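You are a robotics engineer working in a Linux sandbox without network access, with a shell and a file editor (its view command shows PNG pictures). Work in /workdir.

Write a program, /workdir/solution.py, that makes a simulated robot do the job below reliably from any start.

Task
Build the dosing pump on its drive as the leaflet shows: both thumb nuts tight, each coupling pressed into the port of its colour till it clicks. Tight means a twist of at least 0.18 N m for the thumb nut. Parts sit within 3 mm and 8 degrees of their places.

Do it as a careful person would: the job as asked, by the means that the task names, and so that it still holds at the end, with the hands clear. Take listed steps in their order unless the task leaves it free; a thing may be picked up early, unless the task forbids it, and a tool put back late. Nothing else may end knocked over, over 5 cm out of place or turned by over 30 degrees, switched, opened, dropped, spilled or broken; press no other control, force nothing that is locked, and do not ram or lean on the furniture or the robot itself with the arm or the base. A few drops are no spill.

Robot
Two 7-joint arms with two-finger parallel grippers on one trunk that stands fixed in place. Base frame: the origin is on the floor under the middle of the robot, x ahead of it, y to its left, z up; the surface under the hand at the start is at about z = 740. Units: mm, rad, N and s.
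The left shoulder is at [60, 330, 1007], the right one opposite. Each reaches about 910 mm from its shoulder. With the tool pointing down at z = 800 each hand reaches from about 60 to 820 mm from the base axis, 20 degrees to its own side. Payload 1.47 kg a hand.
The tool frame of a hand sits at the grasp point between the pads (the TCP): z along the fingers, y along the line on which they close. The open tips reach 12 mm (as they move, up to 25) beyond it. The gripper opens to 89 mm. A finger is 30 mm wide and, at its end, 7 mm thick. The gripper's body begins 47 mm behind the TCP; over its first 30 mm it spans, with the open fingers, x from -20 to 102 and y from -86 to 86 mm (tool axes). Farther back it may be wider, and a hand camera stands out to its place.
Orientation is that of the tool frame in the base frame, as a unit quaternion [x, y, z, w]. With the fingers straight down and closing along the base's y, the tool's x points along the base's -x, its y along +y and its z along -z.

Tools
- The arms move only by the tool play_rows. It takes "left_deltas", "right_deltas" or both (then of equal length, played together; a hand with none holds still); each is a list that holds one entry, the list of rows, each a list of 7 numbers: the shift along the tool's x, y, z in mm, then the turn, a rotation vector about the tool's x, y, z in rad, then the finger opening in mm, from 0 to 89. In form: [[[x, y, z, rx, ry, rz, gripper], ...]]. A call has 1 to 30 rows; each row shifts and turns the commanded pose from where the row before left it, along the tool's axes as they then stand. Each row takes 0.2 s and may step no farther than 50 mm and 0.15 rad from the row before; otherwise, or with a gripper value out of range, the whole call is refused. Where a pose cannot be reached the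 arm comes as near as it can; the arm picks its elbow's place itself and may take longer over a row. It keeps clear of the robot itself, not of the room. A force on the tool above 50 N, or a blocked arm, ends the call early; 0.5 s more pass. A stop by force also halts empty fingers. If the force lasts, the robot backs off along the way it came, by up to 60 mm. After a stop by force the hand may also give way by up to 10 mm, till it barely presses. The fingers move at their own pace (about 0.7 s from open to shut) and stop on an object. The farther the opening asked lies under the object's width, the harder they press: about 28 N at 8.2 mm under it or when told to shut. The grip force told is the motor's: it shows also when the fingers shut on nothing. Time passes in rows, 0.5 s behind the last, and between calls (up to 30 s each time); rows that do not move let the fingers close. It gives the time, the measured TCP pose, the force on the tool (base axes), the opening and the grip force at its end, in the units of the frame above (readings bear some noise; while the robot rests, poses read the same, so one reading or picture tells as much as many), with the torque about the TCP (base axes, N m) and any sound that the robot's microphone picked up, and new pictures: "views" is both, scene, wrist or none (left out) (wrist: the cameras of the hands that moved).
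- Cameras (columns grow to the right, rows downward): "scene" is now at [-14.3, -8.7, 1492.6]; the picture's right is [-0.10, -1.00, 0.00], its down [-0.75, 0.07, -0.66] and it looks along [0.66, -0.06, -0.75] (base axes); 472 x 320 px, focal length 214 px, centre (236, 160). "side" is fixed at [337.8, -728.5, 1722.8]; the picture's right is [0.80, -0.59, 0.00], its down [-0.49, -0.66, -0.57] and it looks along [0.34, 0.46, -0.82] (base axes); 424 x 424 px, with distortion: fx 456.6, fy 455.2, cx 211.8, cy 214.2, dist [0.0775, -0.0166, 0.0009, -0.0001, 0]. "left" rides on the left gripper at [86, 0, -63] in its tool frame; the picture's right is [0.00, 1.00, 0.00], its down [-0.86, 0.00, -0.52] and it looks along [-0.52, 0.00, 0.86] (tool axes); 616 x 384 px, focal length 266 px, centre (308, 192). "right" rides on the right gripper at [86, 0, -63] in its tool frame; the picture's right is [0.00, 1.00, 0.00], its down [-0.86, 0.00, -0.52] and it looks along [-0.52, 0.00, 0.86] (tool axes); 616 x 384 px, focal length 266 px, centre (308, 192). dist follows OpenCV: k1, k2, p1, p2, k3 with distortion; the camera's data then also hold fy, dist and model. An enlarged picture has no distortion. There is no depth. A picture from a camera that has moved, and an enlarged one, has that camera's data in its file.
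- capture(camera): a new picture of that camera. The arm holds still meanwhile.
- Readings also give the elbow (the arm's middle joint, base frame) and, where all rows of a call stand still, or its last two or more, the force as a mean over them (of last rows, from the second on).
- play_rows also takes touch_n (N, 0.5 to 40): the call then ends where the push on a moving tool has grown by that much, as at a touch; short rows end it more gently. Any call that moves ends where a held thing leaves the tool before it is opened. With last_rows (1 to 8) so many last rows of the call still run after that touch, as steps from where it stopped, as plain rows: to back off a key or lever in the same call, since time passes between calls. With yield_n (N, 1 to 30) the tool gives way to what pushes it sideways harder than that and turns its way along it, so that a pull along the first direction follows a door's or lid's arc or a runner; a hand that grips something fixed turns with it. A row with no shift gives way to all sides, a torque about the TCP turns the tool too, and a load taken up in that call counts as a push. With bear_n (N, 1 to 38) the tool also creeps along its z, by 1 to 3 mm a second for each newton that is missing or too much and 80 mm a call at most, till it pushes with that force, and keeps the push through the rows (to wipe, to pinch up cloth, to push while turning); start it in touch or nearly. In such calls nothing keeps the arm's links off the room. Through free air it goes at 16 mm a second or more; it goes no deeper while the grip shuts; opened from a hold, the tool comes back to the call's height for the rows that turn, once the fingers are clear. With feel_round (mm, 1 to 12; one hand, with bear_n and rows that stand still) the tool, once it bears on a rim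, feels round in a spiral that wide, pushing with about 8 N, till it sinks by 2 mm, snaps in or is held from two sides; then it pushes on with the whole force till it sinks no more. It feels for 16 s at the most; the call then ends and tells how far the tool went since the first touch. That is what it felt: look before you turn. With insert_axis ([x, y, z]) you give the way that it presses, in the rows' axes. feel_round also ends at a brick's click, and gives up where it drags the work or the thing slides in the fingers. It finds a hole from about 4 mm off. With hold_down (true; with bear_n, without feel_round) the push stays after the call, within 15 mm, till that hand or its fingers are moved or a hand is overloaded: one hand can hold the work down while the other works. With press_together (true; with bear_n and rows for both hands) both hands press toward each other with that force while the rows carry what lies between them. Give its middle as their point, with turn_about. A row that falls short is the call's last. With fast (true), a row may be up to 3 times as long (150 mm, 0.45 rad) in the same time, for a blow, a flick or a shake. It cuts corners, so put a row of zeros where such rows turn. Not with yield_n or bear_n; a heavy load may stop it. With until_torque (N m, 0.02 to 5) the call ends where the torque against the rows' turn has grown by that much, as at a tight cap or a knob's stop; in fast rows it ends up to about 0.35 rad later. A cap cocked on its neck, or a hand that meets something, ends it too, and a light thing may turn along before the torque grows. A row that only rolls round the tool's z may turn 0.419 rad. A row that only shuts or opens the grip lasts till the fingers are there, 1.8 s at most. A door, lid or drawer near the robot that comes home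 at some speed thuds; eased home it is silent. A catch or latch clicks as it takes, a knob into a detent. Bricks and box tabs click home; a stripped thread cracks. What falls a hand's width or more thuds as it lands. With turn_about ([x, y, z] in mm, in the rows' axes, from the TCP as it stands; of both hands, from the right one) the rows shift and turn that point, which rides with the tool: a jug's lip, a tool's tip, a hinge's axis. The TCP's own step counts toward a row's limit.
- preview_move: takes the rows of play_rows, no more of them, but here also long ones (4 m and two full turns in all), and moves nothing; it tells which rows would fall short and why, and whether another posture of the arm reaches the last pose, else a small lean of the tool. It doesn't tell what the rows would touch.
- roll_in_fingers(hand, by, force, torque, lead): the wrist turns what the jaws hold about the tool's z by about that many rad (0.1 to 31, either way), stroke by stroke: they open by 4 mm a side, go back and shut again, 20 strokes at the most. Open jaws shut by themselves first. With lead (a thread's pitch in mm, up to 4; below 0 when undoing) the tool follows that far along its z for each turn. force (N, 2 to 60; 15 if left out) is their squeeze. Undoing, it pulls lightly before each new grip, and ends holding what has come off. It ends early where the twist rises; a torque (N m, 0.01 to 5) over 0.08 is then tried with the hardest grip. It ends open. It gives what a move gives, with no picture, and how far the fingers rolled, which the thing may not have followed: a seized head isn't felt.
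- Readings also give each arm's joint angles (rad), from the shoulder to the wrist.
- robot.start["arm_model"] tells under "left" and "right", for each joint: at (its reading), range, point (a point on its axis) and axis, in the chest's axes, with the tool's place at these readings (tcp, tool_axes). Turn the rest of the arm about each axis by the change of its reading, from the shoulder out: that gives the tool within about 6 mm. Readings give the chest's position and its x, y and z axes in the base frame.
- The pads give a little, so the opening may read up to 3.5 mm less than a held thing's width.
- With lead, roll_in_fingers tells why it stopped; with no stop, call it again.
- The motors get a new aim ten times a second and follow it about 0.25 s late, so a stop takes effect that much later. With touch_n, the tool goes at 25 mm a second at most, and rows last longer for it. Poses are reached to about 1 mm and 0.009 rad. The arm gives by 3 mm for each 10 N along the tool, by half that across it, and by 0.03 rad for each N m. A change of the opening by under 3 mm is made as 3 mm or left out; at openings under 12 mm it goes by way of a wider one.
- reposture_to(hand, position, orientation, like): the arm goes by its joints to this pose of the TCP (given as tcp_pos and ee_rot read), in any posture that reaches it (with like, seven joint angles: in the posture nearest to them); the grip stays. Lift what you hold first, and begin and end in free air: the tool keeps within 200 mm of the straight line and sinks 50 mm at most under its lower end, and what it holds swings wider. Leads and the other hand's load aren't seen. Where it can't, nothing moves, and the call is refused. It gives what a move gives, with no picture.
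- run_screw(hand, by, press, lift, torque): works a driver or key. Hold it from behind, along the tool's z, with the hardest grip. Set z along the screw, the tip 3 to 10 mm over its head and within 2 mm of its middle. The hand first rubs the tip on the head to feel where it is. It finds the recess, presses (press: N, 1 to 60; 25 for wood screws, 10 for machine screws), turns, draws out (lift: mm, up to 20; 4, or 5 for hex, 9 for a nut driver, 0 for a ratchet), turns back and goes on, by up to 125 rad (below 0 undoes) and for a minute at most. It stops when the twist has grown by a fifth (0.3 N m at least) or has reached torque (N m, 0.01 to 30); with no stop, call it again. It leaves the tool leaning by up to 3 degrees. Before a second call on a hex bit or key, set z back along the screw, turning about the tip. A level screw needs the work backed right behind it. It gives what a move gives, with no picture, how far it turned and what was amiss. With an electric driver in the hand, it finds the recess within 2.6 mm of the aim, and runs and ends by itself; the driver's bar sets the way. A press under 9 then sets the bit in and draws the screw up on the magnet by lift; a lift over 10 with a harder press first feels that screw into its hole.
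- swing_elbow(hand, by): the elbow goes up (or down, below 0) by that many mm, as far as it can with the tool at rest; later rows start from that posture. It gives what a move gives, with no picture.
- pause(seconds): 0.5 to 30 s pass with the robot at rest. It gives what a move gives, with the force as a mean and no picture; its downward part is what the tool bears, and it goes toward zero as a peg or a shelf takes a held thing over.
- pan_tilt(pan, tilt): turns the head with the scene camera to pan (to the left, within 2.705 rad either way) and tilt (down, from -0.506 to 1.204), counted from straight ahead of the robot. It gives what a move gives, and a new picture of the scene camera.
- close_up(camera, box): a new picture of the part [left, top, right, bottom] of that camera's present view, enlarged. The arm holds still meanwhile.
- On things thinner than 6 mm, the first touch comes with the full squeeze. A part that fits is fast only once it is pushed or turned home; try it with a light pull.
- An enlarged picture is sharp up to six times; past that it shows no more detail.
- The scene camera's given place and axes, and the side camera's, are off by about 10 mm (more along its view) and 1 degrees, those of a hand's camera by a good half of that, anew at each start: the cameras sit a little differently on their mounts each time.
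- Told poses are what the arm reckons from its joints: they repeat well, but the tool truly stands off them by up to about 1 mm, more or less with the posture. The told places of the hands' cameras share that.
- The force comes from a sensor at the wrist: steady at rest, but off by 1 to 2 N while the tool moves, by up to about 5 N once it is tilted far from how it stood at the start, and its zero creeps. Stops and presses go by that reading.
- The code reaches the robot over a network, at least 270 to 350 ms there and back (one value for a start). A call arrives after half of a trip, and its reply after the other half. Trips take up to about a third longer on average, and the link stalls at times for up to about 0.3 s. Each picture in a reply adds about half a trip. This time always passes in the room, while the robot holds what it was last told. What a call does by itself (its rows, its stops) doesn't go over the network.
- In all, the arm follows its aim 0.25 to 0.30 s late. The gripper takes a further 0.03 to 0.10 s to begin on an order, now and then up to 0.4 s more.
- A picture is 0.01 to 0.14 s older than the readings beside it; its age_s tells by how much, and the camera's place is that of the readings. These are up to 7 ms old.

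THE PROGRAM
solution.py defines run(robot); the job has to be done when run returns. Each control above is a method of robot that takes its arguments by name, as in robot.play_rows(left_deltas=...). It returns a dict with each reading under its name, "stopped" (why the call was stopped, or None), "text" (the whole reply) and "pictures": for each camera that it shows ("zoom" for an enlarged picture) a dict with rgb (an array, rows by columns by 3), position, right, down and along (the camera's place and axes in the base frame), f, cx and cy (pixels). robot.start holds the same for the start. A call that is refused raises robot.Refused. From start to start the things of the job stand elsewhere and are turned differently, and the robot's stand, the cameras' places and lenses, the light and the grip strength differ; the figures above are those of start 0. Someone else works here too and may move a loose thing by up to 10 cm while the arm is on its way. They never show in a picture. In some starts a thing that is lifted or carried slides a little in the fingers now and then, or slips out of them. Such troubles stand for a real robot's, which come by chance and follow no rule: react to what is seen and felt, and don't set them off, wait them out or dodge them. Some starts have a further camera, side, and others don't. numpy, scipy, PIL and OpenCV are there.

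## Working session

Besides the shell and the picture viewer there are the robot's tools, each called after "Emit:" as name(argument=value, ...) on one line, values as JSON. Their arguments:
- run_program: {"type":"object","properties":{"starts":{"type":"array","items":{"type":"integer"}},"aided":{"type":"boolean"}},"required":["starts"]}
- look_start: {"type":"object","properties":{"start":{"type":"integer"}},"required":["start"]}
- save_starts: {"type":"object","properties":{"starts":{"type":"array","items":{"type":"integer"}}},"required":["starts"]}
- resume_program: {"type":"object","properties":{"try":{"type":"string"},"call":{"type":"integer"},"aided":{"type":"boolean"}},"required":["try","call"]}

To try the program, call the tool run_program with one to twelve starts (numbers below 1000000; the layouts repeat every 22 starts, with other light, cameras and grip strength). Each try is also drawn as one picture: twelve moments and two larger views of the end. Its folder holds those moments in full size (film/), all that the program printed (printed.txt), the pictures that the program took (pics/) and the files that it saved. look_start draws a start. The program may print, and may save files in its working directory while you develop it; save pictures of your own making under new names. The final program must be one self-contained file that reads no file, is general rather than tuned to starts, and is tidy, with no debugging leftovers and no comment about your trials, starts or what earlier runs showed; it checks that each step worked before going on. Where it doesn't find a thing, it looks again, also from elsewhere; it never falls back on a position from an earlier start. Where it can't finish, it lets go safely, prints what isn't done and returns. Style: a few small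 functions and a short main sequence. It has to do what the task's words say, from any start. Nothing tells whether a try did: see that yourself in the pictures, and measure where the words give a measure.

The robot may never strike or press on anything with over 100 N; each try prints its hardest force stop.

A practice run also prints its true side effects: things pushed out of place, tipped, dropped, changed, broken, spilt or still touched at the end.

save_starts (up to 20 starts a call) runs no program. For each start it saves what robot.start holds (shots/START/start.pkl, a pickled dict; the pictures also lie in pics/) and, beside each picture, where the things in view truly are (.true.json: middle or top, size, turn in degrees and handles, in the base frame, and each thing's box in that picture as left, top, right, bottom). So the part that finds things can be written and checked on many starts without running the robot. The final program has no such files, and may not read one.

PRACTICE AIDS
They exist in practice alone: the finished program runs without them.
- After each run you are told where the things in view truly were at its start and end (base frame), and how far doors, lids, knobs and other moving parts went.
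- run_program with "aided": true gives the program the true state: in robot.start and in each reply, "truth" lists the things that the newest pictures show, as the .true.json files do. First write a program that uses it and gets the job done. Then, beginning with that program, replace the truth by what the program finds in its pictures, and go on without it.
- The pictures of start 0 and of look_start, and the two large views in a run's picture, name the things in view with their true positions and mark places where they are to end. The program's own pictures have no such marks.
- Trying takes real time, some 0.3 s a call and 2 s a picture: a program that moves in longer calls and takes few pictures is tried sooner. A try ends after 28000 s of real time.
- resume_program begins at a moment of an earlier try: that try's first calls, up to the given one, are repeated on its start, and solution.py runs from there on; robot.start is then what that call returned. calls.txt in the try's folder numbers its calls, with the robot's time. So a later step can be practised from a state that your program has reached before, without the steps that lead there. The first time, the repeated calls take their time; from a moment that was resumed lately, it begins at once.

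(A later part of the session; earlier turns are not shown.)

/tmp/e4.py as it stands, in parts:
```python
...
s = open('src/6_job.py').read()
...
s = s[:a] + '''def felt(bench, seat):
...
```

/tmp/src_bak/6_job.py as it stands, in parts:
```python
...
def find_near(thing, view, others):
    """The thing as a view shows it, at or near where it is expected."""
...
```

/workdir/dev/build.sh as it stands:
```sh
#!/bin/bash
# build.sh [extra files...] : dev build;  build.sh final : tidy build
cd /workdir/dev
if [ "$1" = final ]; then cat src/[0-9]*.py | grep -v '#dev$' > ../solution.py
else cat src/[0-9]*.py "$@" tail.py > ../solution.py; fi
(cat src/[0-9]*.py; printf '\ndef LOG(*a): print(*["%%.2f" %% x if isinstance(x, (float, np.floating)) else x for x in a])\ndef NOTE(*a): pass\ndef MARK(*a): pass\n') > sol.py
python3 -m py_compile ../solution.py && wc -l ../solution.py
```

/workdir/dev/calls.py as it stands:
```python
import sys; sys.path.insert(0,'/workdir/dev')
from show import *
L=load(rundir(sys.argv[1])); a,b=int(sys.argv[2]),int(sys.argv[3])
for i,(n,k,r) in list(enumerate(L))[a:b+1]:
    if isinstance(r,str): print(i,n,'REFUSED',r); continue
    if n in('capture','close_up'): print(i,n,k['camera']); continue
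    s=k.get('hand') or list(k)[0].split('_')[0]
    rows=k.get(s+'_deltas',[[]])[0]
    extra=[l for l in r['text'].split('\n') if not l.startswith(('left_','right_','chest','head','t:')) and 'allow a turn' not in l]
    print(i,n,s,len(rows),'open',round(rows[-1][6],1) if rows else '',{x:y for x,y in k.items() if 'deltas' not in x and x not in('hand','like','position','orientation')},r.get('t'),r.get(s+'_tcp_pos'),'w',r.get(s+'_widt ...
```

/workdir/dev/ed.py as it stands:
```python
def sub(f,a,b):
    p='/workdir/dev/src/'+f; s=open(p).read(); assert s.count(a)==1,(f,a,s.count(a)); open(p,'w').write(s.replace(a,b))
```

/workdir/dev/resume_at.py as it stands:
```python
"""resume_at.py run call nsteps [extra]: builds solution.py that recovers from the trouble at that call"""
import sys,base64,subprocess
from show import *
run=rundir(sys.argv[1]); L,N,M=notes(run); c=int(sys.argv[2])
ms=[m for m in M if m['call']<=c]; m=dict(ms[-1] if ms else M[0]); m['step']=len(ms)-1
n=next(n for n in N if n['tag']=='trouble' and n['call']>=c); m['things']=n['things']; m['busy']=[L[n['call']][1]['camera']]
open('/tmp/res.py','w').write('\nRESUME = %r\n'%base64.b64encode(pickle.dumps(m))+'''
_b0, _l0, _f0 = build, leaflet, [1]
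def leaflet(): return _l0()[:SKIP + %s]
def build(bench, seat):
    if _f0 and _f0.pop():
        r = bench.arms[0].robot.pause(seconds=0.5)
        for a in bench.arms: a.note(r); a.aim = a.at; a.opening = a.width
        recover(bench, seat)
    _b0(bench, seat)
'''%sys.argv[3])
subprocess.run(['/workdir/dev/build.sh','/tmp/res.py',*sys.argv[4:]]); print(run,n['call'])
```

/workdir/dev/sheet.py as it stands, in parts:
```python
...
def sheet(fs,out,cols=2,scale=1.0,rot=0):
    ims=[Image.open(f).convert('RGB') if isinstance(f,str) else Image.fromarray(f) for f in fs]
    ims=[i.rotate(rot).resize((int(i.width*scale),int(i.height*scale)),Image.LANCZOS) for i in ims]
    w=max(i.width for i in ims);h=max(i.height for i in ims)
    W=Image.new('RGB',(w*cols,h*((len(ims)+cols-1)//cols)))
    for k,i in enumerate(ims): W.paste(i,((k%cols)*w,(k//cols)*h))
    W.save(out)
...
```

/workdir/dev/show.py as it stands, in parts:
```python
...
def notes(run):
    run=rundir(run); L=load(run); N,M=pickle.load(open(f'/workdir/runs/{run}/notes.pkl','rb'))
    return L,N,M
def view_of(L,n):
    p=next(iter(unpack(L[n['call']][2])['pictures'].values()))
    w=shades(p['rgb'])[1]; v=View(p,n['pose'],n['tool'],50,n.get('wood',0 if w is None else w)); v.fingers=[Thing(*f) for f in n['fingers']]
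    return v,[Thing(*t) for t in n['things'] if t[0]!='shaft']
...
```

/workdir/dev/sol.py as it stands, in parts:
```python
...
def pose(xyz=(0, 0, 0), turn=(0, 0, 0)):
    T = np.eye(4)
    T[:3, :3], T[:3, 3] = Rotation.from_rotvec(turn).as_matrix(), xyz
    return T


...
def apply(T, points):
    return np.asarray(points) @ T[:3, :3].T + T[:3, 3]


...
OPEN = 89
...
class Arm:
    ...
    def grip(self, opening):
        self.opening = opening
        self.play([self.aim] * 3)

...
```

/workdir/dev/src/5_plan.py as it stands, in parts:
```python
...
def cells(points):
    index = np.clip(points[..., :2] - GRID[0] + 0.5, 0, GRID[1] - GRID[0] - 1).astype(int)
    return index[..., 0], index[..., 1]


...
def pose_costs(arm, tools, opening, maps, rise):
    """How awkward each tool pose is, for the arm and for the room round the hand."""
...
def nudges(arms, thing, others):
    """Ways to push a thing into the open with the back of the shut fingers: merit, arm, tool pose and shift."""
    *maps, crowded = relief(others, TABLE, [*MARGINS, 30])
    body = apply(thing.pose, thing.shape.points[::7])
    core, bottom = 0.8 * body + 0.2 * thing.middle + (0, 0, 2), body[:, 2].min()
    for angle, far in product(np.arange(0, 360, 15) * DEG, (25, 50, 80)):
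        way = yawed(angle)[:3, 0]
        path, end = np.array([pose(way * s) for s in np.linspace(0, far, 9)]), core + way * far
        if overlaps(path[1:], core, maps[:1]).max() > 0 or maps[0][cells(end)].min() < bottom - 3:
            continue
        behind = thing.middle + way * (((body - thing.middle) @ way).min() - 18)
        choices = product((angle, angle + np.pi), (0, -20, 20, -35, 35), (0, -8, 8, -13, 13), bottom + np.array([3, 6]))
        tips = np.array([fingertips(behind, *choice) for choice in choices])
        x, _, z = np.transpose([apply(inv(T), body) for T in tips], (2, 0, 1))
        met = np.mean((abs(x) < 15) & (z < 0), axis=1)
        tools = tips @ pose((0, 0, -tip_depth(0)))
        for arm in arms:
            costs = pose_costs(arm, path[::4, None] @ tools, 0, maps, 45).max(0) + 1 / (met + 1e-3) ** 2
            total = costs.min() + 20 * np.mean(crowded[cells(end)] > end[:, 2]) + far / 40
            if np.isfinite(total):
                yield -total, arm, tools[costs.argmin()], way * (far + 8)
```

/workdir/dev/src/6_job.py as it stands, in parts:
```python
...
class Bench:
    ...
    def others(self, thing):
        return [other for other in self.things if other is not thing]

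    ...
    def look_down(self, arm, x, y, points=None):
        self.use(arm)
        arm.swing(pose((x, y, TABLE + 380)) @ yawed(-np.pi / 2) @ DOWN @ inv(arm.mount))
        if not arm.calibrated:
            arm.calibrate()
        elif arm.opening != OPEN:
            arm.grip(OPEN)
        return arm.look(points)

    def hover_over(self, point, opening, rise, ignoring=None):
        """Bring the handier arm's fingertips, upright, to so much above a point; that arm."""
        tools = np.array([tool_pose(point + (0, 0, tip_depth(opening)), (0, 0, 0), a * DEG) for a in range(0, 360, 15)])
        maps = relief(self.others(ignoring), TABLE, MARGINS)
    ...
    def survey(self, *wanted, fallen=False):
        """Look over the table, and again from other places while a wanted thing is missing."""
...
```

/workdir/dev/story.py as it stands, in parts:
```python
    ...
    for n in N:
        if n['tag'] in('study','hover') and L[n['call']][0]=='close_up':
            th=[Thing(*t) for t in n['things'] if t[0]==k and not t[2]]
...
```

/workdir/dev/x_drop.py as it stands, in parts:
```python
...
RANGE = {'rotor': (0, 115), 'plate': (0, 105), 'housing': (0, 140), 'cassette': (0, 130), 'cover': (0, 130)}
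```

View /tmp/s.png

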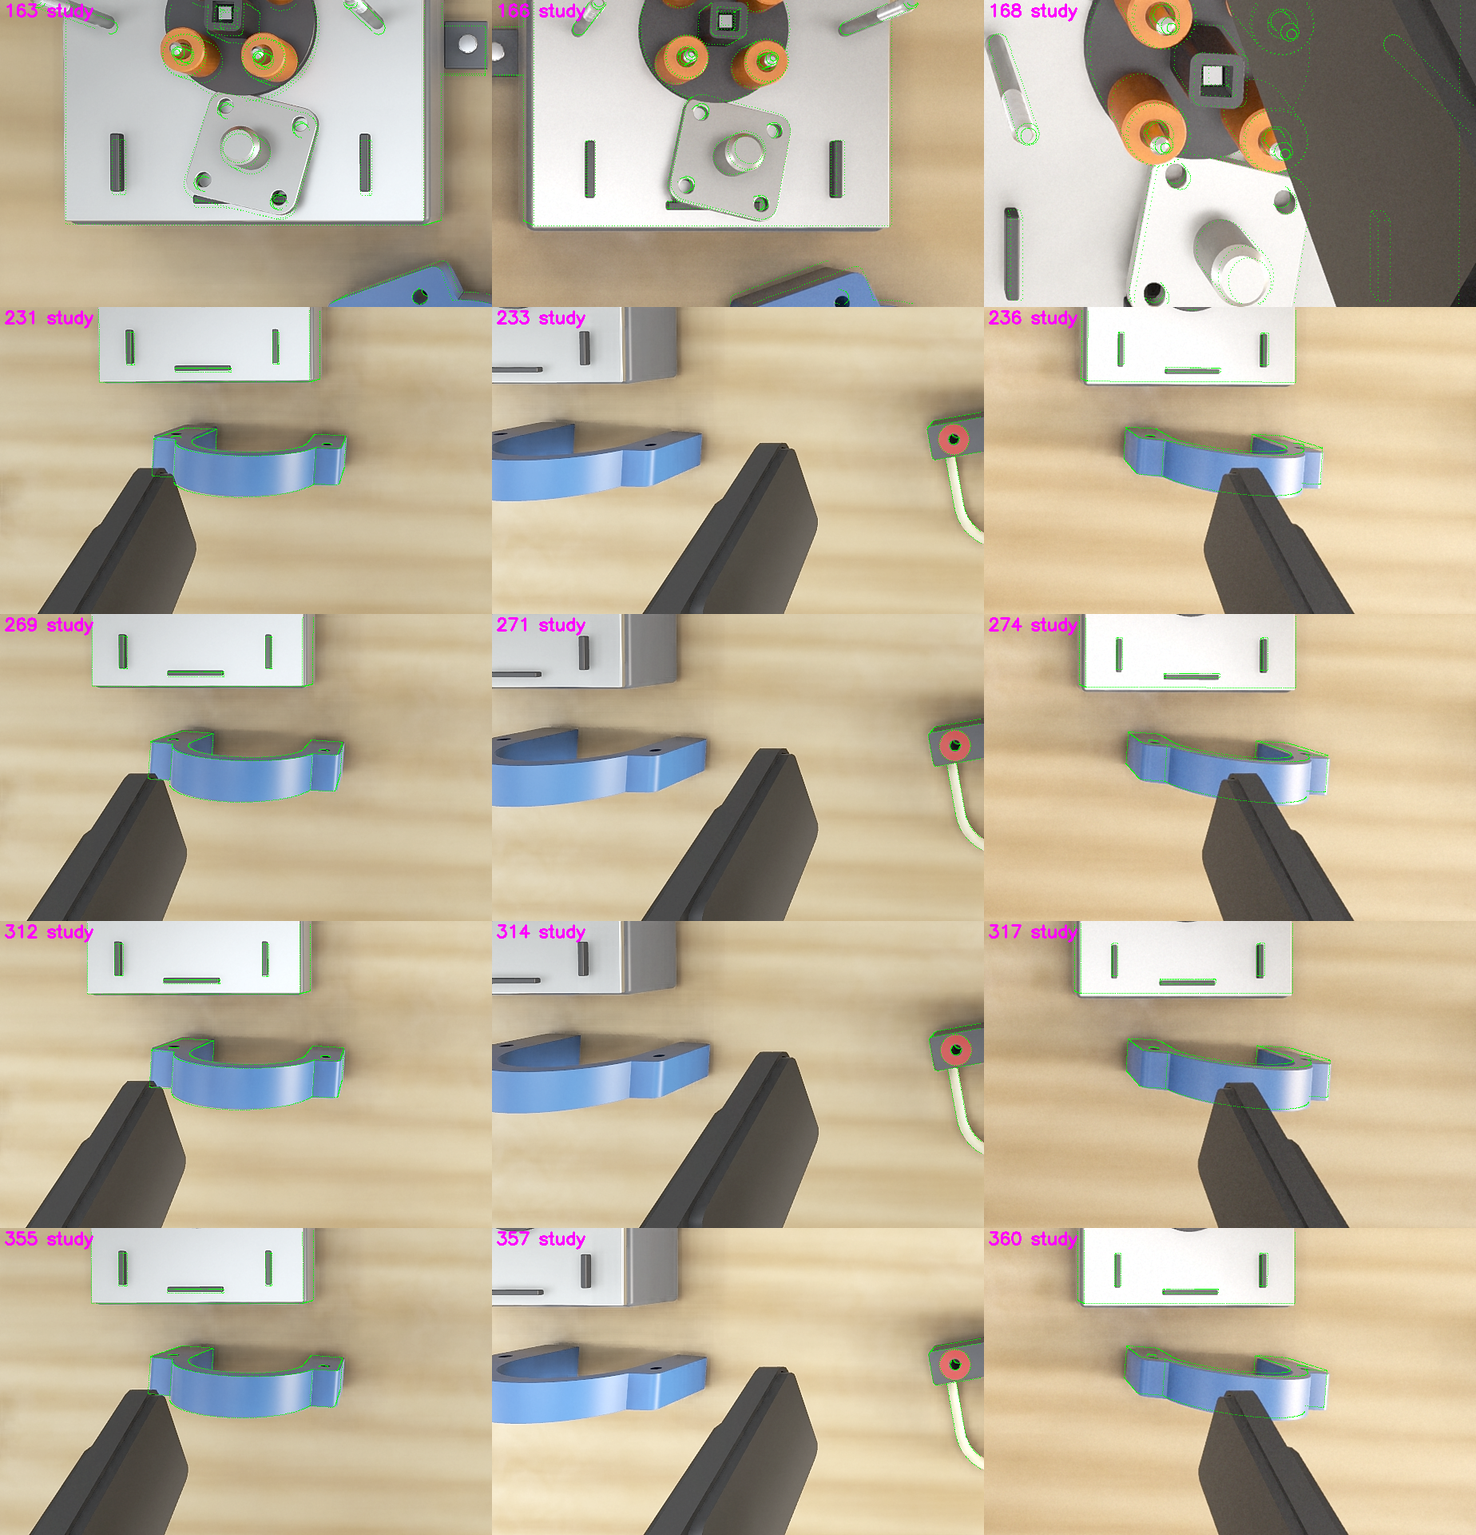

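```bash
cd /workdir/dev; cat > /tmp/e.py <<'EOF'
from ed import sub
sub('5_plan.py','''    """Ways to push a thing into the open with the back of the shut fingers: merit, arm, tool pose and shift."""''',
'''    """Ways to push a thing into the open, or flat, with the shut fingers: merit, arm, tool pose and shift."""''')
sub('5_plan.py','''body[:, 2].min()
    for angle''','''body[:, 2].min()
    level = max(bottom, body[:, 2].max() - 30)
    upper = body[body[:, 2] >= level]
    for angle''')
sub('5_plan.py','''        behind = thing.middle + way * (((body - thing.middle) @ way).min() - 18)''','''        behind = middle + way * (((upper - middle) @ way).min() - 18)''')
sub('5_plan.py','''    upper = body[body[:, 2] >= level]
''','''    upper = body[body[:, 2] >= level]
    middle = upper.mean(0) if thing.askew else thing.middle
''')
sub('5_plan.py','(0, -8, 8, -13, 13), bottom + np.array([3, 6]))','(0, -8, 8, -13, 13), (level + 3, level + 6))')
sub('5_plan.py','[apply(inv(T), body) for T in tips]','[apply(inv(T), upper) for T in tips]')
sub('5_plan.py','''        for arm in arms:
            costs = pose_costs(arm, path''','''        flattening = -thing.askew * way @ thing.pose[:3, 2]
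        merit = far * (flattening / 15 - 1 / 40) - 20 * np.mean(crowded[cells(end)] > end[:, 2])
        for arm in arms:
            costs = pose_costs(arm, path''')
sub('5_plan.py','''            total = costs.min() + 20 * np.mean(crowded[cells(end)] > end[:, 2]) + far / 40
            if np.isfinite(total):
                yield -total, arm,''','''            if np.isfinite(costs.min()):
                yield merit - costs.min(), arm,''')
sub('5_plan.py','flattening = -thing.askew * way @ thing.pose[:3, 2]','flattening = -way @ thing.pose[:3, 2] if thing.askew else 0')
sub('6_job.py','''    arm.grip(OPEN)
    thing.pose = find_near(thing, arm, bench.others(thing)).pose
''','''    arm.grip(OPEN)
    if thing.askew:
        bench.survey(thing.kind, fallen=True)
    else:
        thing.pose = find_near(thing, arm, bench.others(thing)).pose
''')
EOF
PYTHONPATH=. python3 /tmp/e.py; tail -28 src/5_plan.py; python3 resume_at.py 64_117 200 1
```

```text
    return found


def nudges(arms, thing, others):
    """Ways to push a thing into the open, or flat, with the shut fingers: merit, arm, tool pose and shift."""
    *maps, crowded = relief(others, TABLE, [*MARGINS, 30])
    body = apply(thing.pose, thing.shape.points[::7])
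    core, bottom = 0.8 * body + 0.2 * thing.middle + (0, 0, 2), body[:, 2].min()
    level = max(bottom, body[:, 2].max() - 30)
    upper = body[body[:, 2] >= level]
    middle = upper.mean(0) if thing.askew else thing.middle
    for angle, far in product(np.arange(0, 360, 15) * DEG, (25, 50, 80)):
        way = yawed(angle)[:3, 0]
        path, end = np.array([pose(way * s) for s in np.linspace(0, far, 9)]), core + way * far
        if overlaps(path[1:], core, maps[:1]).max() > 0 or maps[0][cells(end)].min() < bottom - 3:
            continue
        behind = middle + way * (((upper - middle) @ way).min() - 18)
        choices = product((angle, angle + np.pi), (0, -20, 20, -35, 35), (0, -8, 8, -13, 13), (level + 3, level + 6))
        tips = np.array([fingertips(behind, *choice) for choice in choices])
        x, _, z = np.transpose([apply(inv(T), upper) for T in tips], (2, 0, 1))
        met = np.mean((abs(x) < 15) & (z < 0), axis=1)
        tools = tips @ pose((0, 0, -tip_depth(0)))
        flattening = -way @ thing.pose[:3, 2] if thing.askew else 0
        merit = far * (flattening / 15 - 1 / 40) - 20 * np.mean(crowded[cells(end)] > end[:, 2])
        for arm in arms:
            costs = pose_costs(arm, path[::4, None] @ tools, 0, maps, 45).max(0) + 1 / (met + 1e-3) ** 2
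            if np.isfinite(costs.min()):
                yield merit - costs.min(), arm, tools[costs.argmin()], way * (far + 8)
1714 ../solution.py
064_start117 201
```

```bash
cd /workdir/dev; sed -i 's|flattening / 15|flattening / 3|' src/5_plan.py; python3 resume_at.py 64_117 200 1; cat t_plan2.py | head -30
```

```text
1714 ../solution.py
064_start117 201
import sys,time; from show import *
cases=pickle.load(open('/tmp/cases.pkl','rb'))
b=Bench(Replay(rundir('57_100')))
for j in map(int,sys.argv[1].split(',')):
    C=cases[j]; k=C['kind']; t0=time.time()
    try: th=pickle.load(open(f'/tmp/th_{C["name"]}.pkl','rb'))
    except FileNotFoundError:
        th=find_fallen(k,C['views'],C['known'],C['known'][0].middle); pickle.dump(th,open(f'/tmp/th_{C["name"]}.pkl','wb'))
    b.things=C['known']+[th]; t1=time.time()
    p,direct=plan_for(b,th,next(s for s in leaflet() if s.kind==k))
    print(j,k,C['truth']['tilt'],'%.0f+%.0fs'%(t1-t0,time.time()-t1),'cost %.1f'%p.cost,direct,p.arm and (p.arm.name,*[round(norm(lean_of(T@p.grip))/DEG) for T in (p.start,p.goal)],round(np.arccos(p.goal[2,2])/DEG),p.grip[:3,3].round()),flush=True)
```

Emit:
resume_program(try="064_start117", call=201, aided=true)

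```text
start 117: the program ran to its end; ended at 817 s after 96 calls; force stops 0; side effects: none; picture: runs/065_start117/film.png
truly, at the start (base frame, mm): pump rotor middle [433.0, 263.0, 753.0], turned 60.0 degrees; pump roller middle [471.0, -89.0, 748.0], turned -9.0 degrees; pump roller middle [565.0, 378.0, 748.0], turned 81.0 degrees; pump roller middle [749.0, -17.0, 748.0], turned -78.0 degrees; pump roller middle [657.0, 253.0, 748.0], turned -40.0 degrees; rotor plate middle [545.0, 46.0, 750.0], turned 88.0 degrees; pump housing middle [434.0, -206.0, 753.0], turned -160.0 degrees; tube cassette middle [436.0, -467.0, 752.0], turned 100.0 degrees; pump cover middle [788.0, -372.0, 750.0], turned -97.0 degrees; thumb nut middle [422.0, 104.0, 749.0], turned -130.0 degrees; thumb nut middle [770.0, 308.0, 749.0], turned -38.0 degrees; inlet coupling middle [507.0, 343.0, 748.0], turned -13.0 degrees; outlet coupling middle [796.0, 205.0, 748.0], turned -3.0 degrees; coupling holder middle [724.0, 165.0, 751.0], turned -127.0 degrees
truly, at the end (base frame, mm): 
calls 97 cpu 105
```

```bash
cd /workdir; python3 dev/story.py 065 housing; grep -E "nudge|inspect|seated" runs/065_start117/dev.txt | cut -c1-150; awk '/DROP cover/{f=1} f' runs/064_start120/dev.txt | grep -v "  find" | cut -c1-150 | sed -n 8,16p; python3 dev/calls.py 064_start120 310 314 | cut -c1-200; grep -B8 "roller is not where" runs/064_start119/dev.txt | cut -c1-200
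```

```text
117 32 S t89/90 d2 | 38 nudge housing | 67 S t0/180 d3 | 73 c5 l10 direct | 76 H t0/180 d1
[10]   inspect edges 0.09 colours 0.01 height 37.34
[38] nudge housing [ 467.14 -140.35  786.96] 16.54 [-88.   0.   0.]
[86]   seated 45.76 [0.56 0.88 0.07 0.97 0.04 1.44 0.59]
[93]   inspect edges 0.67 colours 0.75 height -0.44
[310]   seen 1.29 [ 697.09 -243.17  749.72] [-1.4  -0.57 -1.01]
[312]   grip 29.90 30 [ 0.  -0.4 -0.5]
[313] TROUBLE the cover slipped out of the fingers
[321]   seat drive 0.57 [-0.09  0.11  0.15] [ 0.23 -0.28 -0.02]
[321]   inspect edges 0.24 colours 0.34 height -0.89
[340]   fallen cover [(1.51, [698.0, -243.0, 751.0], 3), (1.52, [699.0, -242.0, 750.0], 3), (1.49, [698.0, -242.0, 750.0], 3), (1.66, [699.0, -243.0, 
[346]   fallen cover [(2.2, [699.0, -242.0, 751.0], 1), (2.21, [699.0, -242.0, 751.0], 2), (2.21, [699.0, -242.0, 750.0], 0), (2.32, [699.0, -242.0, 7
[347] cover [ 699.04 -242.25  750.49] right cost 0.97 width 30 lean 0.35 direct
[350]   seen 1.28 [ 697.47 -242.8   749.78] [-1.57 -0.56 -0.71]
310 capture right
311 play_rows right 12 open 39.0 {'touch_n': 3} 829.2 [692.9, -239.2, 772.6] w 38.9 g 0.1 F [-0.1, -0.3, -0.8]  []
312 play_rows right 3 open 21.0 {} 831.3 [692.7, -239.4, 773.8] w 29.9 g 23.4 F [0.0, -0.4, -0.5]  []
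313 play_rows right 4 open 21.0 {} 832.9 [692.2, -239.3, 807.6] w 20.9 g 0.1 F [-0.3, -0.3, -0.9]  ['stopped in row 4 (right hand): the held thing left the tool; the commanded pose is now the measured
314 capture right
[79]   lower 28.07 left 3.42 [-0.4  0.2  0.7] True
[79]   seated -0.03 [ 0.34  0.87  0.04  1.17 -0.03  1.11  0.91]
[83]   seat drive 0.60 [ 0.46  0.15 -0.08] [-0.1   0.42  0.18]
[83]   seat rotor 0.54 [ 0.13 -0.06  0.1 ] [ 0.04 -0.03 -0.12]
[83]   inspect edges 0.60 colours 0.94 height 0.18
[83] roller [601.43 -88.74 747.61] right cost 2.65 width 18 lean 0.00 direct
[86]   seen 0.41 [604.46 -88.7  747.6 ] [ 3.03  0.04 -0.01]
[86]   find roller []
[86] TROUBLE the roller is not where it was
```

```bash
cd /workdir; python3 dev/show.py 64_119 85,86 2 1; cd dev; python3 - <<'EOF'
from show import *
L,N,M=notes('64_119')
for i in range(84,125):
    r=L[i][2]
    if isinstance(r,dict) and r.get('truth'):
        x=[[int(v) for v in t['centre']] for t in r['truth'] if t['name']=='pump roller' and t['centre'][2]<770]
        if x: print(i,x)
EOF
```

```text
2
84 [[600, -89, 748], [761, 328, 748]]
85 [[600, -89, 748], [761, 328, 748]]
86 [[600, -89, 748], [761, 328, 748]]
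87 [[600, -89, 748], [761, 328, 748]]
88 [[600, -89, 748], [761, 328, 748]]
89 [[600, -89, 748], [761, 328, 748]]
90 [[600, -89, 748], [761, 328, 748]]
91 [[600, -89, 748], [761, 328, 748]]
92 [[600, -89, 748], [761, 328, 748]]
93 [[600, -89, 748], [761, 328, 748]]
94 [[600, -89, 748], [761, 328, 748]]
95 [[600, -89, 748], [761, 328, 748]]
96 [[600, -89, 748], [761, 328, 748]]
97 [[600, -89, 748], [761, 328, 748]]
98 [[600, -89, 748], [761, 328, 748]]
99 [[600, -89, 748], [761, 328, 748]]
100 [[600, -89, 748], [761, 328, 748]]
101 [[600, -89, 748], [761, 328, 748]]
102 [[600, -89, 748], [761, 328, 748]]
103 [[600, -89, 748], [761, 328, 748]]
104 [[600, -89, 748], [761, 328, 748]]
105 [[600, -89, 748], [761, 328, 748]]
106 [[600, -89, 748], [761, 328, 748]]
107 [[600, -89, 748], [761, 328, 748]]
108 [[600, -89, 748], [761, 328, 748]]
109 [[600, -89, 748], [761, 328, 748]]
110 [[600, -89, 748], [761, 328, 748]]
111 [[600, -89, 748], [761, 328, 748]]
112 [[600, -89, 748], [761, 328, 748]]
113 [[600, -89, 748], [761, 328, 748]]
114 [[600, -89, 748], [761, 328, 748]]
115 [[600, -89, 748], [761, 328, 748]]
116 [[600, -89, 748], [761, 328, 748]]
117 [[600, -89, 748], [761, 328, 748]]
118 [[600, -89, 748], [761, 328, 748]]
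119 [[600, -89, 748], [761, 328, 748]]
120 [[761, 328, 748]]
121 [[761, 328, 748]]
122 [[761, 328, 748]]
123 [[761, 328, 748]]
124 [[761, 328, 748]]
```

View /tmp/s.png

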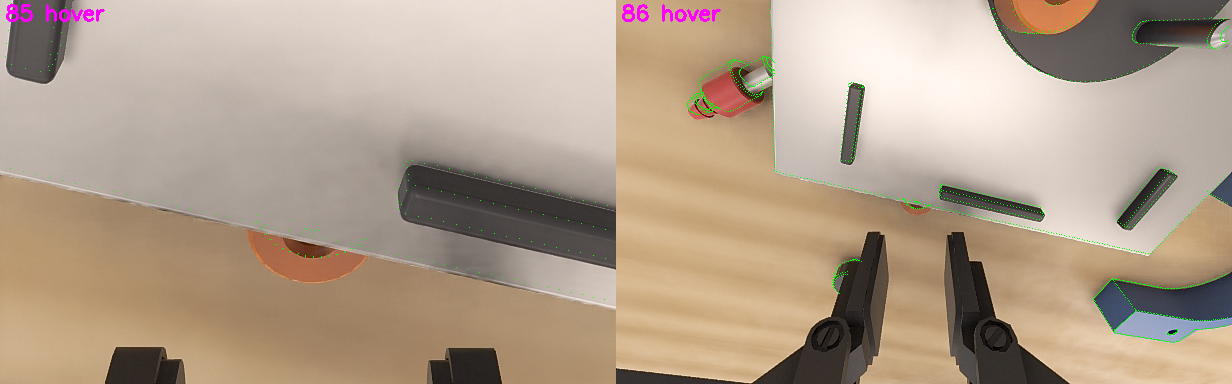

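```bash
cd /workdir; cat > /tmp/cfg.py <<'EOF'
SALT = 0
RANGE['plate'] = (50, 110)
DROP = [{'plate':1,'housing':1,'cassette':1,'cover':1},{'rotor':1,'plate':1,'cover':1}]
EOF
dev/build.sh x_drop.py /tmp/cfg.py
```

```text
1743 ../solution.py
```

Emit:
run_program(starts=[122,123,124,125,126,127,128,129], aided=true)

```text
start 122: the program ran to its end; ended at 929 s after 366 calls; force stops 0; side effects: none; picture: runs/066_start122/film.png
truly, at the start (base frame, mm): pump rotor middle [389.0, 97.0, 753.0], turned -24.0 degrees; pump roller middle [437.0, -169.0, 748.0], turned 54.0 degrees; pump roller middle [619.0, -27.0, 748.0], turned 91.0 degrees; pump roller middle [702.0, -137.0, 748.0], turned -168.0 degrees; pump roller middle [448.0, -212.0, 748.0], turned 162.0 degrees; rotor plate middle [717.0, -191.0, 750.0], turned -84.0 degrees; pump housing middle [444.0, -390.0, 753.0], turned 49.0 degrees; tube cassette middle [651.0, -643.0, 752.0], turned -135.0 degrees; pump cover middle [721.0, -429.0, 750.0], turned -85.0 degrees; thumb nut middle [725.0, 194.0, 749.0], turned 34.0 degrees; thumb nut middle [751.0, -86.0, 749.0], turned 43.0 degrees; inlet coupling middle [690.0, 265.0, 748.0], turned 148.0 degrees; outlet coupling middle [618.0, 124.0, 748.0], turned 147.0 degrees
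truly, at the end (base frame, mm): pump rotor middle [610.0, -209.0, 808.0], turned -180.0 degrees; pump roller middle [594.0, -225.0, 807.0], turned 87.0 degrees; pump roller middle [594.0, -193.0, 807.0], turned 29.0 degrees; pump roller middle [625.0, -193.0, 807.0], turned -122.0 degrees; pump roller middle [626.0, -225.0, 807.0], turned 55.0 degrees; rotor plate middle [610.0, -209.0, 826.0], turned -90.0 degrees; pump housing middle [616.0, -209.0, 808.0], turned -90.0 degrees; tube cassette middle [594.0, -209.0, 807.0], turned -88.0 degrees; pump cover middle [615.0, -209.0, 832.0], turned -90.0 degrees; thumb nut middle [725.0, 194.0, 749.0], turned 34.0 degrees; thumb nut middle [751.0, -86.0, 749.0], turned 43.0 degrees; inlet coupling middle [690.0, 265.0, 748.0], turned 148.0 degrees; outlet coupling middle [618.0, 124.0, 748.0], turned 147.0 degrees
rotor, try 1: dropped 90
plate, try 1: dropped 108
cover, try 1: dropped 43
calls 367 cpu 379

start 123: the program ran to its end; ended at 861 s after 332 calls; force stops 0; side effects: none; picture: runs/066_start123/film.png
truly, at the start (base frame, mm): pump rotor middle [398.0, -88.0, 753.0], turned -9.0 degrees; pump roller middle [509.0, 208.0, 748.0], turned 136.0 degrees; pump roller middle [546.0, -122.0, 748.0], turned 12.0 degrees; pump roller middle [625.0, 6.0, 748.0], turned -104.0 degrees; pump roller middle [780.0, 174.0, 748.0], turned -68.0 degrees; rotor plate middle [709.0, -6.0, 750.0], turned -109.0 degrees; pump housing middle [512.0, -291.0, 753.0], turned -31.0 degrees; tube cassette middle [744.0, -577.0, 752.0], turned -146.0 degrees; pump cover middle [739.0, -340.0, 750.0], turned 118.0 degrees; thumb nut middle [518.0, 118.0, 749.0], turned 103.0 degrees; thumb nut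 middle [740.0, 270.0, 749.0], turned 156.0 degrees; inlet coupling middle [787.0, 75.0, 748.0], turned 3.0 degrees; outlet coupling middle [651.0, 181.0, 748.0], turned 16.0 degrees
truly, at the end (base frame, mm): pump rotor middle [660.0, -160.0, 808.0], turned 1.0 degrees; pump roller middle [644.0, -177.0, 807.0], turned 154.0 degrees; pump roller middle [644.0, -143.0, 807.0], turned -26.0 degrees; pump roller middle [675.0, -143.0, 807.0], turned -106.0 degrees; pump roller middle [676.0, -175.0, 807.0], turned -73.0 degrees; rotor plate middle [660.0, -159.0, 826.0], turned -89.0 degrees; pump housing middle [666.0, -160.0, 808.0], turned -90.0 degrees; tube cassette middle [646.0, -161.0, 807.0], turned -90.0 degrees; pump cover middle [666.0, -159.0, 832.0], turned -90.0 degrees; thumb nut middle [518.0, 118.0, 749.0], turned 103.0 degrees; thumb nut middle [740.0, 270.0, 749.0], turned 156.0 degrees; inlet coupling middle [787.0, 75.0, 748.0], turned 3.0 degrees; outlet coupling middle [651.0, 181.0, 748.0], turned 16.0 degrees
rotor, try 1: dropped 25
plate, try 1: dropped 55
cover, try 1: dropped 100
calls 333 cpu 292

start 124: the program ran to its end; ended at 1573 s after 566 calls; force stops 0; side effects: none; picture: runs/066_start124/film.png
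truly, at the start (base frame, mm): pump rotor middle [827.0, 289.0, 753.0], turned -117.0 degrees; pump roller middle [462.0, -65.0, 748.0], turned -101.0 degrees; pump roller middle [699.0, 55.0, 748.0], turned 102.0 degrees; pump roller middle [741.0, -151.0, 748.0], turned -148.0 degrees; pump roller middle [643.0, 93.0, 748.0], turned -46.0 degrees; rotor plate middle [636.0, 200.0, 750.0], turned -38.0 degrees; pump housing middle [395.0, -184.0, 753.0], turned 18.0 degrees; tube cassette middle [523.0, -561.0, 752.0], turned 125.0 degrees; pump cover middle [676.0, -372.0, 750.0], turned 133.0 degrees; thumb nut middle [624.0, 48.0, 749.0], turned 29.0 degrees; thumb nut middle [542.0, 37.0, 749.0], turned 67.0 degrees; inlet coupling middle [745.0, 112.0, 748.0], turned -110.0 degrees; outlet coupling middle [534.0, 124.0, 748.0], turned -89.0 degrees
truly, at the end (base frame, mm): pump rotor middle [610.0, -110.0, 808.0], turned -179.0 degrees; pump roller middle [627.0, -94.0, 807.0], turned -101.0 degrees; pump roller middle [594.0, -127.0, 807.0], turned -2.0 degrees; pump roller middle [626.0, -126.0, 807.0], turned 151.0 degrees; pump roller middle [594.0, -94.0, 807.0], turned -60.0 degrees; rotor plate middle [610.0, -110.0, 826.0], turned 90.0 degrees; pump housing middle [615.0, -110.0, 808.0], turned -90.0 degrees; tube cassette middle [595.0, -110.0, 807.0], turned -90.0 degrees; pump cover middle [615.0, -110.0, 832.0], turned -89.0 degrees; thumb nut middle [624.0, 48.0, 749.0], turned 29.0 degrees; thumb nut middle [552.0, 48.0, 749.0], turned 38.0 degrees; inlet coupling middle [745.0, 112.0, 748.0], turned -110.0 degrees; outlet coupling middle [534.0, 124.0, 748.0], turned -89.0 degrees
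plate, try 1: the plate slipped out of the fingers
plate, try 2: dropped 78
housing, try 1: dropped 98
housing, try 2: the housing slipped out of the fingers
cassette, try 1: dropped 23
cover, try 1: dropped 8
calls 567 cpu 573

start 125: the program ran to its end; ended at 1242 s after 459 calls; force stops 0; side effects: none; picture: runs/066_start125/film.png
truly, at the start (base frame, mm): pump rotor middle [438.0, 160.0, 753.0], turned 32.0 degrees; pump roller middle [769.0, -91.0, 748.0], turned -82.0 degrees; pump roller middle [671.0, 265.0, 748.0], turned 49.0 degrees; pump roller middle [862.0, 178.0, 748.0], turned 45.0 degrees; pump roller middle [677.0, 150.0, 748.0], turned -160.0 degrees; rotor plate middle [644.0, 88.0, 750.0], turned -72.0 degrees; pump housing middle [542.0, -256.0, 753.0], turned 142.0 degrees; tube cassette middle [747.0, -558.0, 752.0], turned -80.0 degrees; pump cover middle [726.0, -365.0, 750.0], turned -85.0 degrees; thumb nut middle [584.0, 85.0, 749.0], turned -107.0 degrees; thumb nut middle [582.0, 149.0, 749.0], turned -12.0 degrees; inlet coupling middle [734.0, 64.0, 748.0], turned -142.0 degrees; outlet coupling middle [724.0, 235.0, 748.0], turned 108.0 degrees
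truly, at the end (base frame, mm): pump rotor middle [660.0, -110.0, 808.0], turned -1.0 degrees; pump roller middle [677.0, -94.0, 807.0], turned -68.0 degrees; pump roller middle [644.0, -126.0, 807.0], turned 108.0 degrees; pump roller middle [676.0, -127.0, 807.0], turned 14.0 degrees; pump roller middle [645.0, -94.0, 807.0], turned -176.0 degrees; rotor plate middle [660.0, -111.0, 826.0], turned -1.0 degrees; pump housing middle [665.0, -110.0, 808.0], turned -90.0 degrees; tube cassette middle [645.0, -110.0, 807.0], turned -90.0 degrees; pump cover middle [665.0, -111.0, 832.0], turned -90.0 degrees; thumb nut middle [584.0, 85.0, 749.0], turned -107.0 degrees; thumb nut middle [582.0, 149.0, 749.0], turned -12.0 degrees; inlet coupling middle [734.0, 64.0, 748.0], turned -142.0 degrees; outlet coupling middle [724.0, 235.0, 748.0], turned 108.0 degrees
plate, try 1: dropped 101
housing, try 1: dropped 96
cassette, try 1: dropped 74
cover, try 1: dropped 98
calls 460 cpu 494

start 126: the program ran to its end; ended at 1500 s after 550 calls; force stops 0; side effects: none; picture: runs/066_start126/film.png
truly, at the start (base frame, mm): pump rotor middle [613.0, 119.0, 753.0], turned 152.0 degrees; pump roller middle [634.0, 224.0, 748.0], turned 117.0 degrees; pump roller middle [477.0, 207.0, 748.0], turned 87.0 degrees; pump roller middle [745.0, -85.0, 748.0], turned -87.0 degrees; pump roller middle [640.0, 18.0, 748.0], turned -123.0 degrees; rotor plate middle [823.0, 182.0, 750.0], turned 59.0 degrees; pump housing middle [421.0, -253.0, 753.0], turned 23.0 degrees; tube cassette middle [571.0, -530.0, 752.0], turned 156.0 degrees; pump cover middle [680.0, -287.0, 750.0], turned -161.0 degrees; thumb nut middle [636.0, 380.0, 749.0], turned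 -146.0 degrees; thumb nut middle [417.0, 51.0, 749.0], turned -71.0 degrees; inlet coupling middle [712.0, 300.0, 748.0], turned -4.0 degrees; outlet coupling middle [589.0, 371.0, 748.0], turned 99.0 degrees
truly, at the end (base frame, mm): pump rotor middle [610.0, -109.0, 808.0], turned -91.0 degrees; pump roller middle [594.0, -93.0, 807.0], turned 102.0 degrees; pump roller middle [594.0, -125.0, 807.0], turned 163.0 degrees; pump roller middle [626.0, -125.0, 807.0], turned -178.0 degrees; pump roller middle [627.0, -93.0, 807.0], turned -153.0 degrees; rotor plate middle [610.0, -109.0, 826.0], turned 178.0 degrees; pump housing middle [616.0, -110.0, 808.0], turned -90.0 degrees; tube cassette middle [595.0, -110.0, 807.0], turned -90.0 degrees; pump cover middle [615.0, -110.0, 832.0], turned -90.0 degrees; thumb nut middle [636.0, 380.0, 749.0], turned -146.0 degrees; thumb nut middle [417.0, 51.0, 749.0], turned -71.0 degrees; inlet coupling middle [712.0, 300.0, 748.0], turned -4.0 degrees; outlet coupling middle [589.0, 371.0, 748.0], turned 99.0 degrees; coupling holder middle [720.0, 170.0, 751.0], turned -90.0 degrees
rotor, try 1: dropped 25
plate, try 1: dropped 63
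plate, try 2: no hand gets at the plate
cassette, try 1: the cassette slipped out of the fingers
cover, try 1: dropped 62
calls 551 cpu 549

start 127: the program ran to its end; ended at 969 s after 379 calls; force stops 0; side effects: none; picture: runs/066_start127/film.png
truly, at the start (base frame, mm): pump rotor middle [652.0, 37.0, 753.0], turned -124.0 degrees; pump roller middle [698.0, -92.0, 748.0], turned 145.0 degrees; pump roller middle [677.0, 275.0, 748.0], turned -153.0 degrees; pump roller middle [775.0, 249.0, 748.0], turned -95.0 degrees; pump roller middle [502.0, -55.0, 748.0], turned 127.0 degrees; rotor plate middle [546.0, 228.0, 750.0], turned -148.0 degrees; pump housing middle [474.0, -320.0, 753.0], turned 3.0 degrees; tube cassette middle [753.0, -488.0, 752.0], turned -178.0 degrees; pump cover middle [721.0, -308.0, 750.0], turned 118.0 degrees; thumb nut middle [579.0, 115.0, 749.0], turned 62.0 degrees; thumb nut middle [610.0, 219.0, 749.0], turned -99.0 degrees; inlet coupling middle [760.0, 48.0, 748.0], turned 43.0 degrees; outlet coupling middle [728.0, 336.0, 748.0], turned 133.0 degrees
truly, at the end (base frame, mm): pump rotor middle [610.0, -109.0, 808.0], turned 180.0 degrees; pump roller middle [626.0, -93.0, 807.0], turned 171.0 degrees; pump roller middle [594.0, -94.0, 807.0], turned -165.0 degrees; pump roller middle [594.0, -126.0, 807.0], turned 144.0 degrees; pump roller middle [626.0, -125.0, 807.0], turned -116.0 degrees; rotor plate middle [610.0, -109.0, 826.0], turned 0.0 degrees; pump housing middle [616.0, -109.0, 808.0], turned -90.0 degrees; tube cassette middle [595.0, -109.0, 807.0], turned -90.0 degrees; pump cover middle [616.0, -110.0, 832.0], turned -90.0 degrees; thumb nut middle [579.0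, 115.0, 749.0], turned 62.0 degrees; thumb nut middle [610.0, 219.0, 749.0], turned -99.0 degrees; inlet coupling middle [775.0, -30.0, 749.0], turned 143.0 degrees; outlet coupling middle [728.0, 336.0, 748.0], turned 133.0 degrees; coupling holder middle [720.0, 170.0, 751.0], turned -90.0 degrees
rotor, try 1: dropped 108
plate, try 1: dropped 58
cover, try 1: dropped 102
calls 380 cpu 389

start 128: the program ran to its end; ended at 1391 s after 499 calls; force stops 0; side effects: none; picture: runs/066_start128/film.png
truly, at the start (base frame, mm): pump rotor middle [716.0, 26.0, 753.0], turned 149.0 degrees; pump roller middle [757.0, 408.0, 748.0], turned 101.0 degrees; pump roller middle [490.0, 192.0, 748.0], turned 24.0 degrees; pump roller middle [771.0, 217.0, 748.0], turned -26.0 degrees; pump roller middle [520.0, 431.0, 748.0], turned 30.0 degrees; rotor plate middle [489.0, 357.0, 750.0], turned -69.0 degrees; pump housing middle [497.0, -196.0, 753.0], turned -109.0 degrees; tube cassette middle [578.0, -405.0, 752.0], turned 20.0 degrees; pump cover middle [724.0, -185.0, 750.0], turned -92.0 degrees; thumb nut middle [462.0, 97.0, 749.0], turned -77.0 degrees; thumb nut middle [569.0, 219.0, 749.0], turned 66.0 degrees; inlet coupling middle [724.0, 112.0, 748.0], turned -114.0 degrees; outlet coupling middle [527.0, 87.0, 748.0], turned -8.0 degrees
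truly, at the end (base frame, mm): pump rotor middle [610.0, -9.0, 808.0], turned 91.0 degrees; pump roller middle [595.0, -26.0, 807.0], turned -17.0 degrees; pump roller middle [627.0, 7.0, 807.0], turned 25.0 degrees; pump roller middle [627.0, -25.0, 807.0], turned -57.0 degrees; pump roller middle [594.0, 6.0, 807.0], turned -29.0 degrees; rotor plate middle [610.0, -10.0, 826.0], turned -179.0 degrees; pump housing middle [615.0, -10.0, 808.0], turned 90.0 degrees; tube cassette middle [595.0, -9.0, 807.0], turned -90.0 degrees; pump cover middle [616.0, -10.0, 832.0], turned -90.0 degrees; thumb nut middle [462.0, 97.0, 749.0], turned -77.0 degrees; thumb nut middle [569.0, 219.0, 749.0], turned 66.0 degrees; inlet coupling middle [724.0, 112.0, 748.0], turned -114.0 degrees; outlet coupling middle [527.0, 87.0, 748.0], turned -8.0 degrees; coupling holder middle [720.0, 270.0, 751.0], turned -90.0 degrees
plate, try 1: dropped 50
housing, try 1: dropped 89
cassette, try 1: the cassette slipped out of the fingers
cassette, try 2: dropped 54
cassette, try 3: the cassette slipped out of the fingers
cover, try 1: dropped 74
calls 500 cpu 558

start 129: the program ran to its end; ended at 1325 s after 489 calls; force stops 0; side effects: none; picture: runs/066_start129/film.png
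truly, at the start (base frame, mm): pump rotor middle [437.0, -51.0, 753.0], turned -103.0 degrees; pump roller middle [703.0, -41.0, 748.0], turned 121.0 degrees; pump roller middle [396.0, 246.0, 748.0], turned -11.0 degrees; pump roller middle [544.0, 208.0, 748.0], turned 142.0 degrees; pump roller middle [790.0, -31.0, 748.0], turned 0.0 degrees; rotor plate middle [580.0, 71.0, 750.0], turned 161.0 degrees; pump housing middle [510.0, -298.0, 753.0], turned -157.0 degrees; tube cassette middle [689.0, -539.0, 752.0], turned -66.0 degrees; pump cover middle [696.0, -343.0, 750.0], turned -105.0 degrees; thumb nut middle [836.0, 210.0, 749.0], turned -117.0 degrees; thumb nut middle [736.0, 290.0, 749.0], turned 176.0 degrees; inlet coupling middle [757.0, 214.0, 748.0], turned -72.0 degrees; outlet coupling middle [661.0, 109.0, 748.0], turned 0.0 degrees; coupling holder middle [720.0, 170.0, 751.0], turned -90.0 degrees
truly, at the end (base frame, mm): pump rotor middle [610.0, -109.0, 808.0], turned -90.0 degrees; pump roller middle [595.0, -125.0, 807.0], turned 0.0 degrees; pump roller middle [626.0, -94.0, 807.0], turned -44.0 degrees; pump roller middle [594.0, -93.0, 807.0], turned 116.0 degrees; pump roller middle [626.0, -125.0, 807.0], turned -46.0 degrees; rotor plate middle [611.0, -110.0, 826.0], turned 0.0 degrees; pump housing middle [615.0, -110.0, 808.0], turned -90.0 degrees; tube cassette middle [595.0, -111.0, 807.0], turned -90.0 degrees; pump cover middle [615.0, -110.0, 832.0], turned -90.0 degrees; thumb nut middle [836.0, 210.0, 749.0], turned -117.0 degrees; thumb nut middle [736.0, 290.0, 749.0], turned 176.0 degrees; inlet coupling middle [757.0, 214.0, 748.0], turned -72.0 degrees; outlet coupling middle [661.0, 109.0, 748.0], turned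 0.0 degrees; coupling holder middle [720.0, 170.0, 751.0], turned -90.0 degrees
plate, try 1: dropped 84
housing, try 1: dropped 40
cassette, try 1: dropped 79
cover, try 1: dropped 16
calls 490 cpu 496
```

```bash
cd /workdir; for k in rotor plate housing cassette cover; do echo $k; python3 dev/story.py 066 $k | sed 's/^\(...\).*DROP [a-z]* |/\1 DROP/' | grep DROP | sed 's/ | [0-9]* H t[0-9]*\/[0-9]* d[0-3]\b//g'; done; cd dev; python3 - <<'EOF'
from show import *
ims=[]
for run in ('65_117','66_128','66_125'):
    L,N,M=notes(run)
    H=[n for n in N if n['tag']=='hover' and n['things'][0][0]=='housing' and L[n['call']][0]=='close_up']
    for n in H[:1]+H[1:][-1:]:
        im=view_of(L,n)[0].rgb.copy(); t=[x for x in L[n['call']][2]['truth'] if x['name']=='pump housing'][0]
        cv2.putText(im,f"{run} {n['call']} tilt {t['tilt']}",(5,25),0,.8,(255,0,255),2); ims.append(im)
sheet(ims[:4],'/tmp/s.png',2,1)
EOF
```

```text
rotor
122 DROP 69 S t111/122 d5 | 75 c15 l14 relay | 77 H t111/122 d5 | 77 H t113/122 d5 | 115 S t0/0 d1 | 121 c0 l0 direct
123 DROP 68 S t4/5 d1 | 74 c0 l4 direct
126 DROP 69 S t4/5 d1 | 75 c0 l5 direct
127 DROP 71 S t0/0 d2 | 76 c0 l0 direct
plate
122 DROP 247 S t2/0 d2 | 253 c0 l2 direct
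123 DROP 210 S t6/6 d1 | 216 c0 l6 direct
124 DROP 207 S t177/180 d2 | 213 c21 l25 relay | 247 S t133/134 d3 | 253 c14 l8 relay | 295 S t0/0 d2 | 301 c1 l0 direct | 304 c0 l0 direct
125 DROP 161 S t134/134 d2 | 166 c14 l9 relay | 168 H t135/134 d4 | 206 S t0/0 d1 | 212 c1 l0 direct
126 DROP 209 S t133/134 d1 | 214 c27 l46 relay | 267 S t77/134 d413 | 273 TROUBLE no hand gets at the plate | 298 S t134/134 d1 | 304 c14 l9 relay | 345 S t0/0 d0 | 350 c0 l0 direct
127 DROP 211 S t135/134 d2 | 216 c17 l10 relay | 259 S t0/0 d1 | 265 c0 l0 direct
128 DROP 161 S t0/0 d1 | 166 c0 l0 direct
129 DROP 166 S t178/180 d1 | 171 c21 l1 relay | 213 S t95/134 d231 | 238 S t135/134 d1 | 243 c14 l10 relay | 282 S t0/0 d1 | 287 c0 l0 direct
housing
124 DROP 357 S t28/29 d2 | 363 c5 l46 direct | 383 !slipped out of the fingers | 416 S t0/0 d2 | 422 c2 l15 direct
125 DROP 270 S t0/0 d1 | 275 c4 l10 direct
128 DROP 217 S t3/176 d2 | 222 c3 l13 direct
129 DROP 346 S t36/37 d3 | 352 c3 l34 direct
cassette
124 DROP 476 S t8/9 d2 | 482 c4 l15 direct
125 DROP 330 S t179/180 d2 | 335 c8 l40 relay | 376 S t0/0 d3 | 382 c2 l0 direct
128 DROP 316 S t177/180 d87 | 322 c9 l24 relay | 324 H t178/180 d87 | 331 !slipped out of the fingers | 360 S t177/180 d87 | 366 c9 l24 relay | 368 H t179/180 d86 | 412 S t0/0 d1 | 418 c3 l14 direct
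129 DROP 407 S t0/0 d2 | 412 c3 l9 direct
cover
122 DROP 343 S t0/0 d2 | 348 c0 l0 direct
123 DROP 307 S t0/2 d2 | 312 c0 l0 direct
124 DROP 540 S t0/0 d2 | 546 c1 l0 direct
125 DROP 436 S t3/4 d2 | 441 c0 l3 direct
126 DROP 480 S t176/176 d2 | 485 c8 l13 relay | 524 S t0/0 d1 | 530 c1 l9 direct
127 DROP 356 S t4/4 d3 | 361 c1 l4 direct
128 DROP 471 S t0/0 d2 | 477 c1 l10 direct
129 DROP 465 S t0/0 d2 | 471 c1 l9 direct
```

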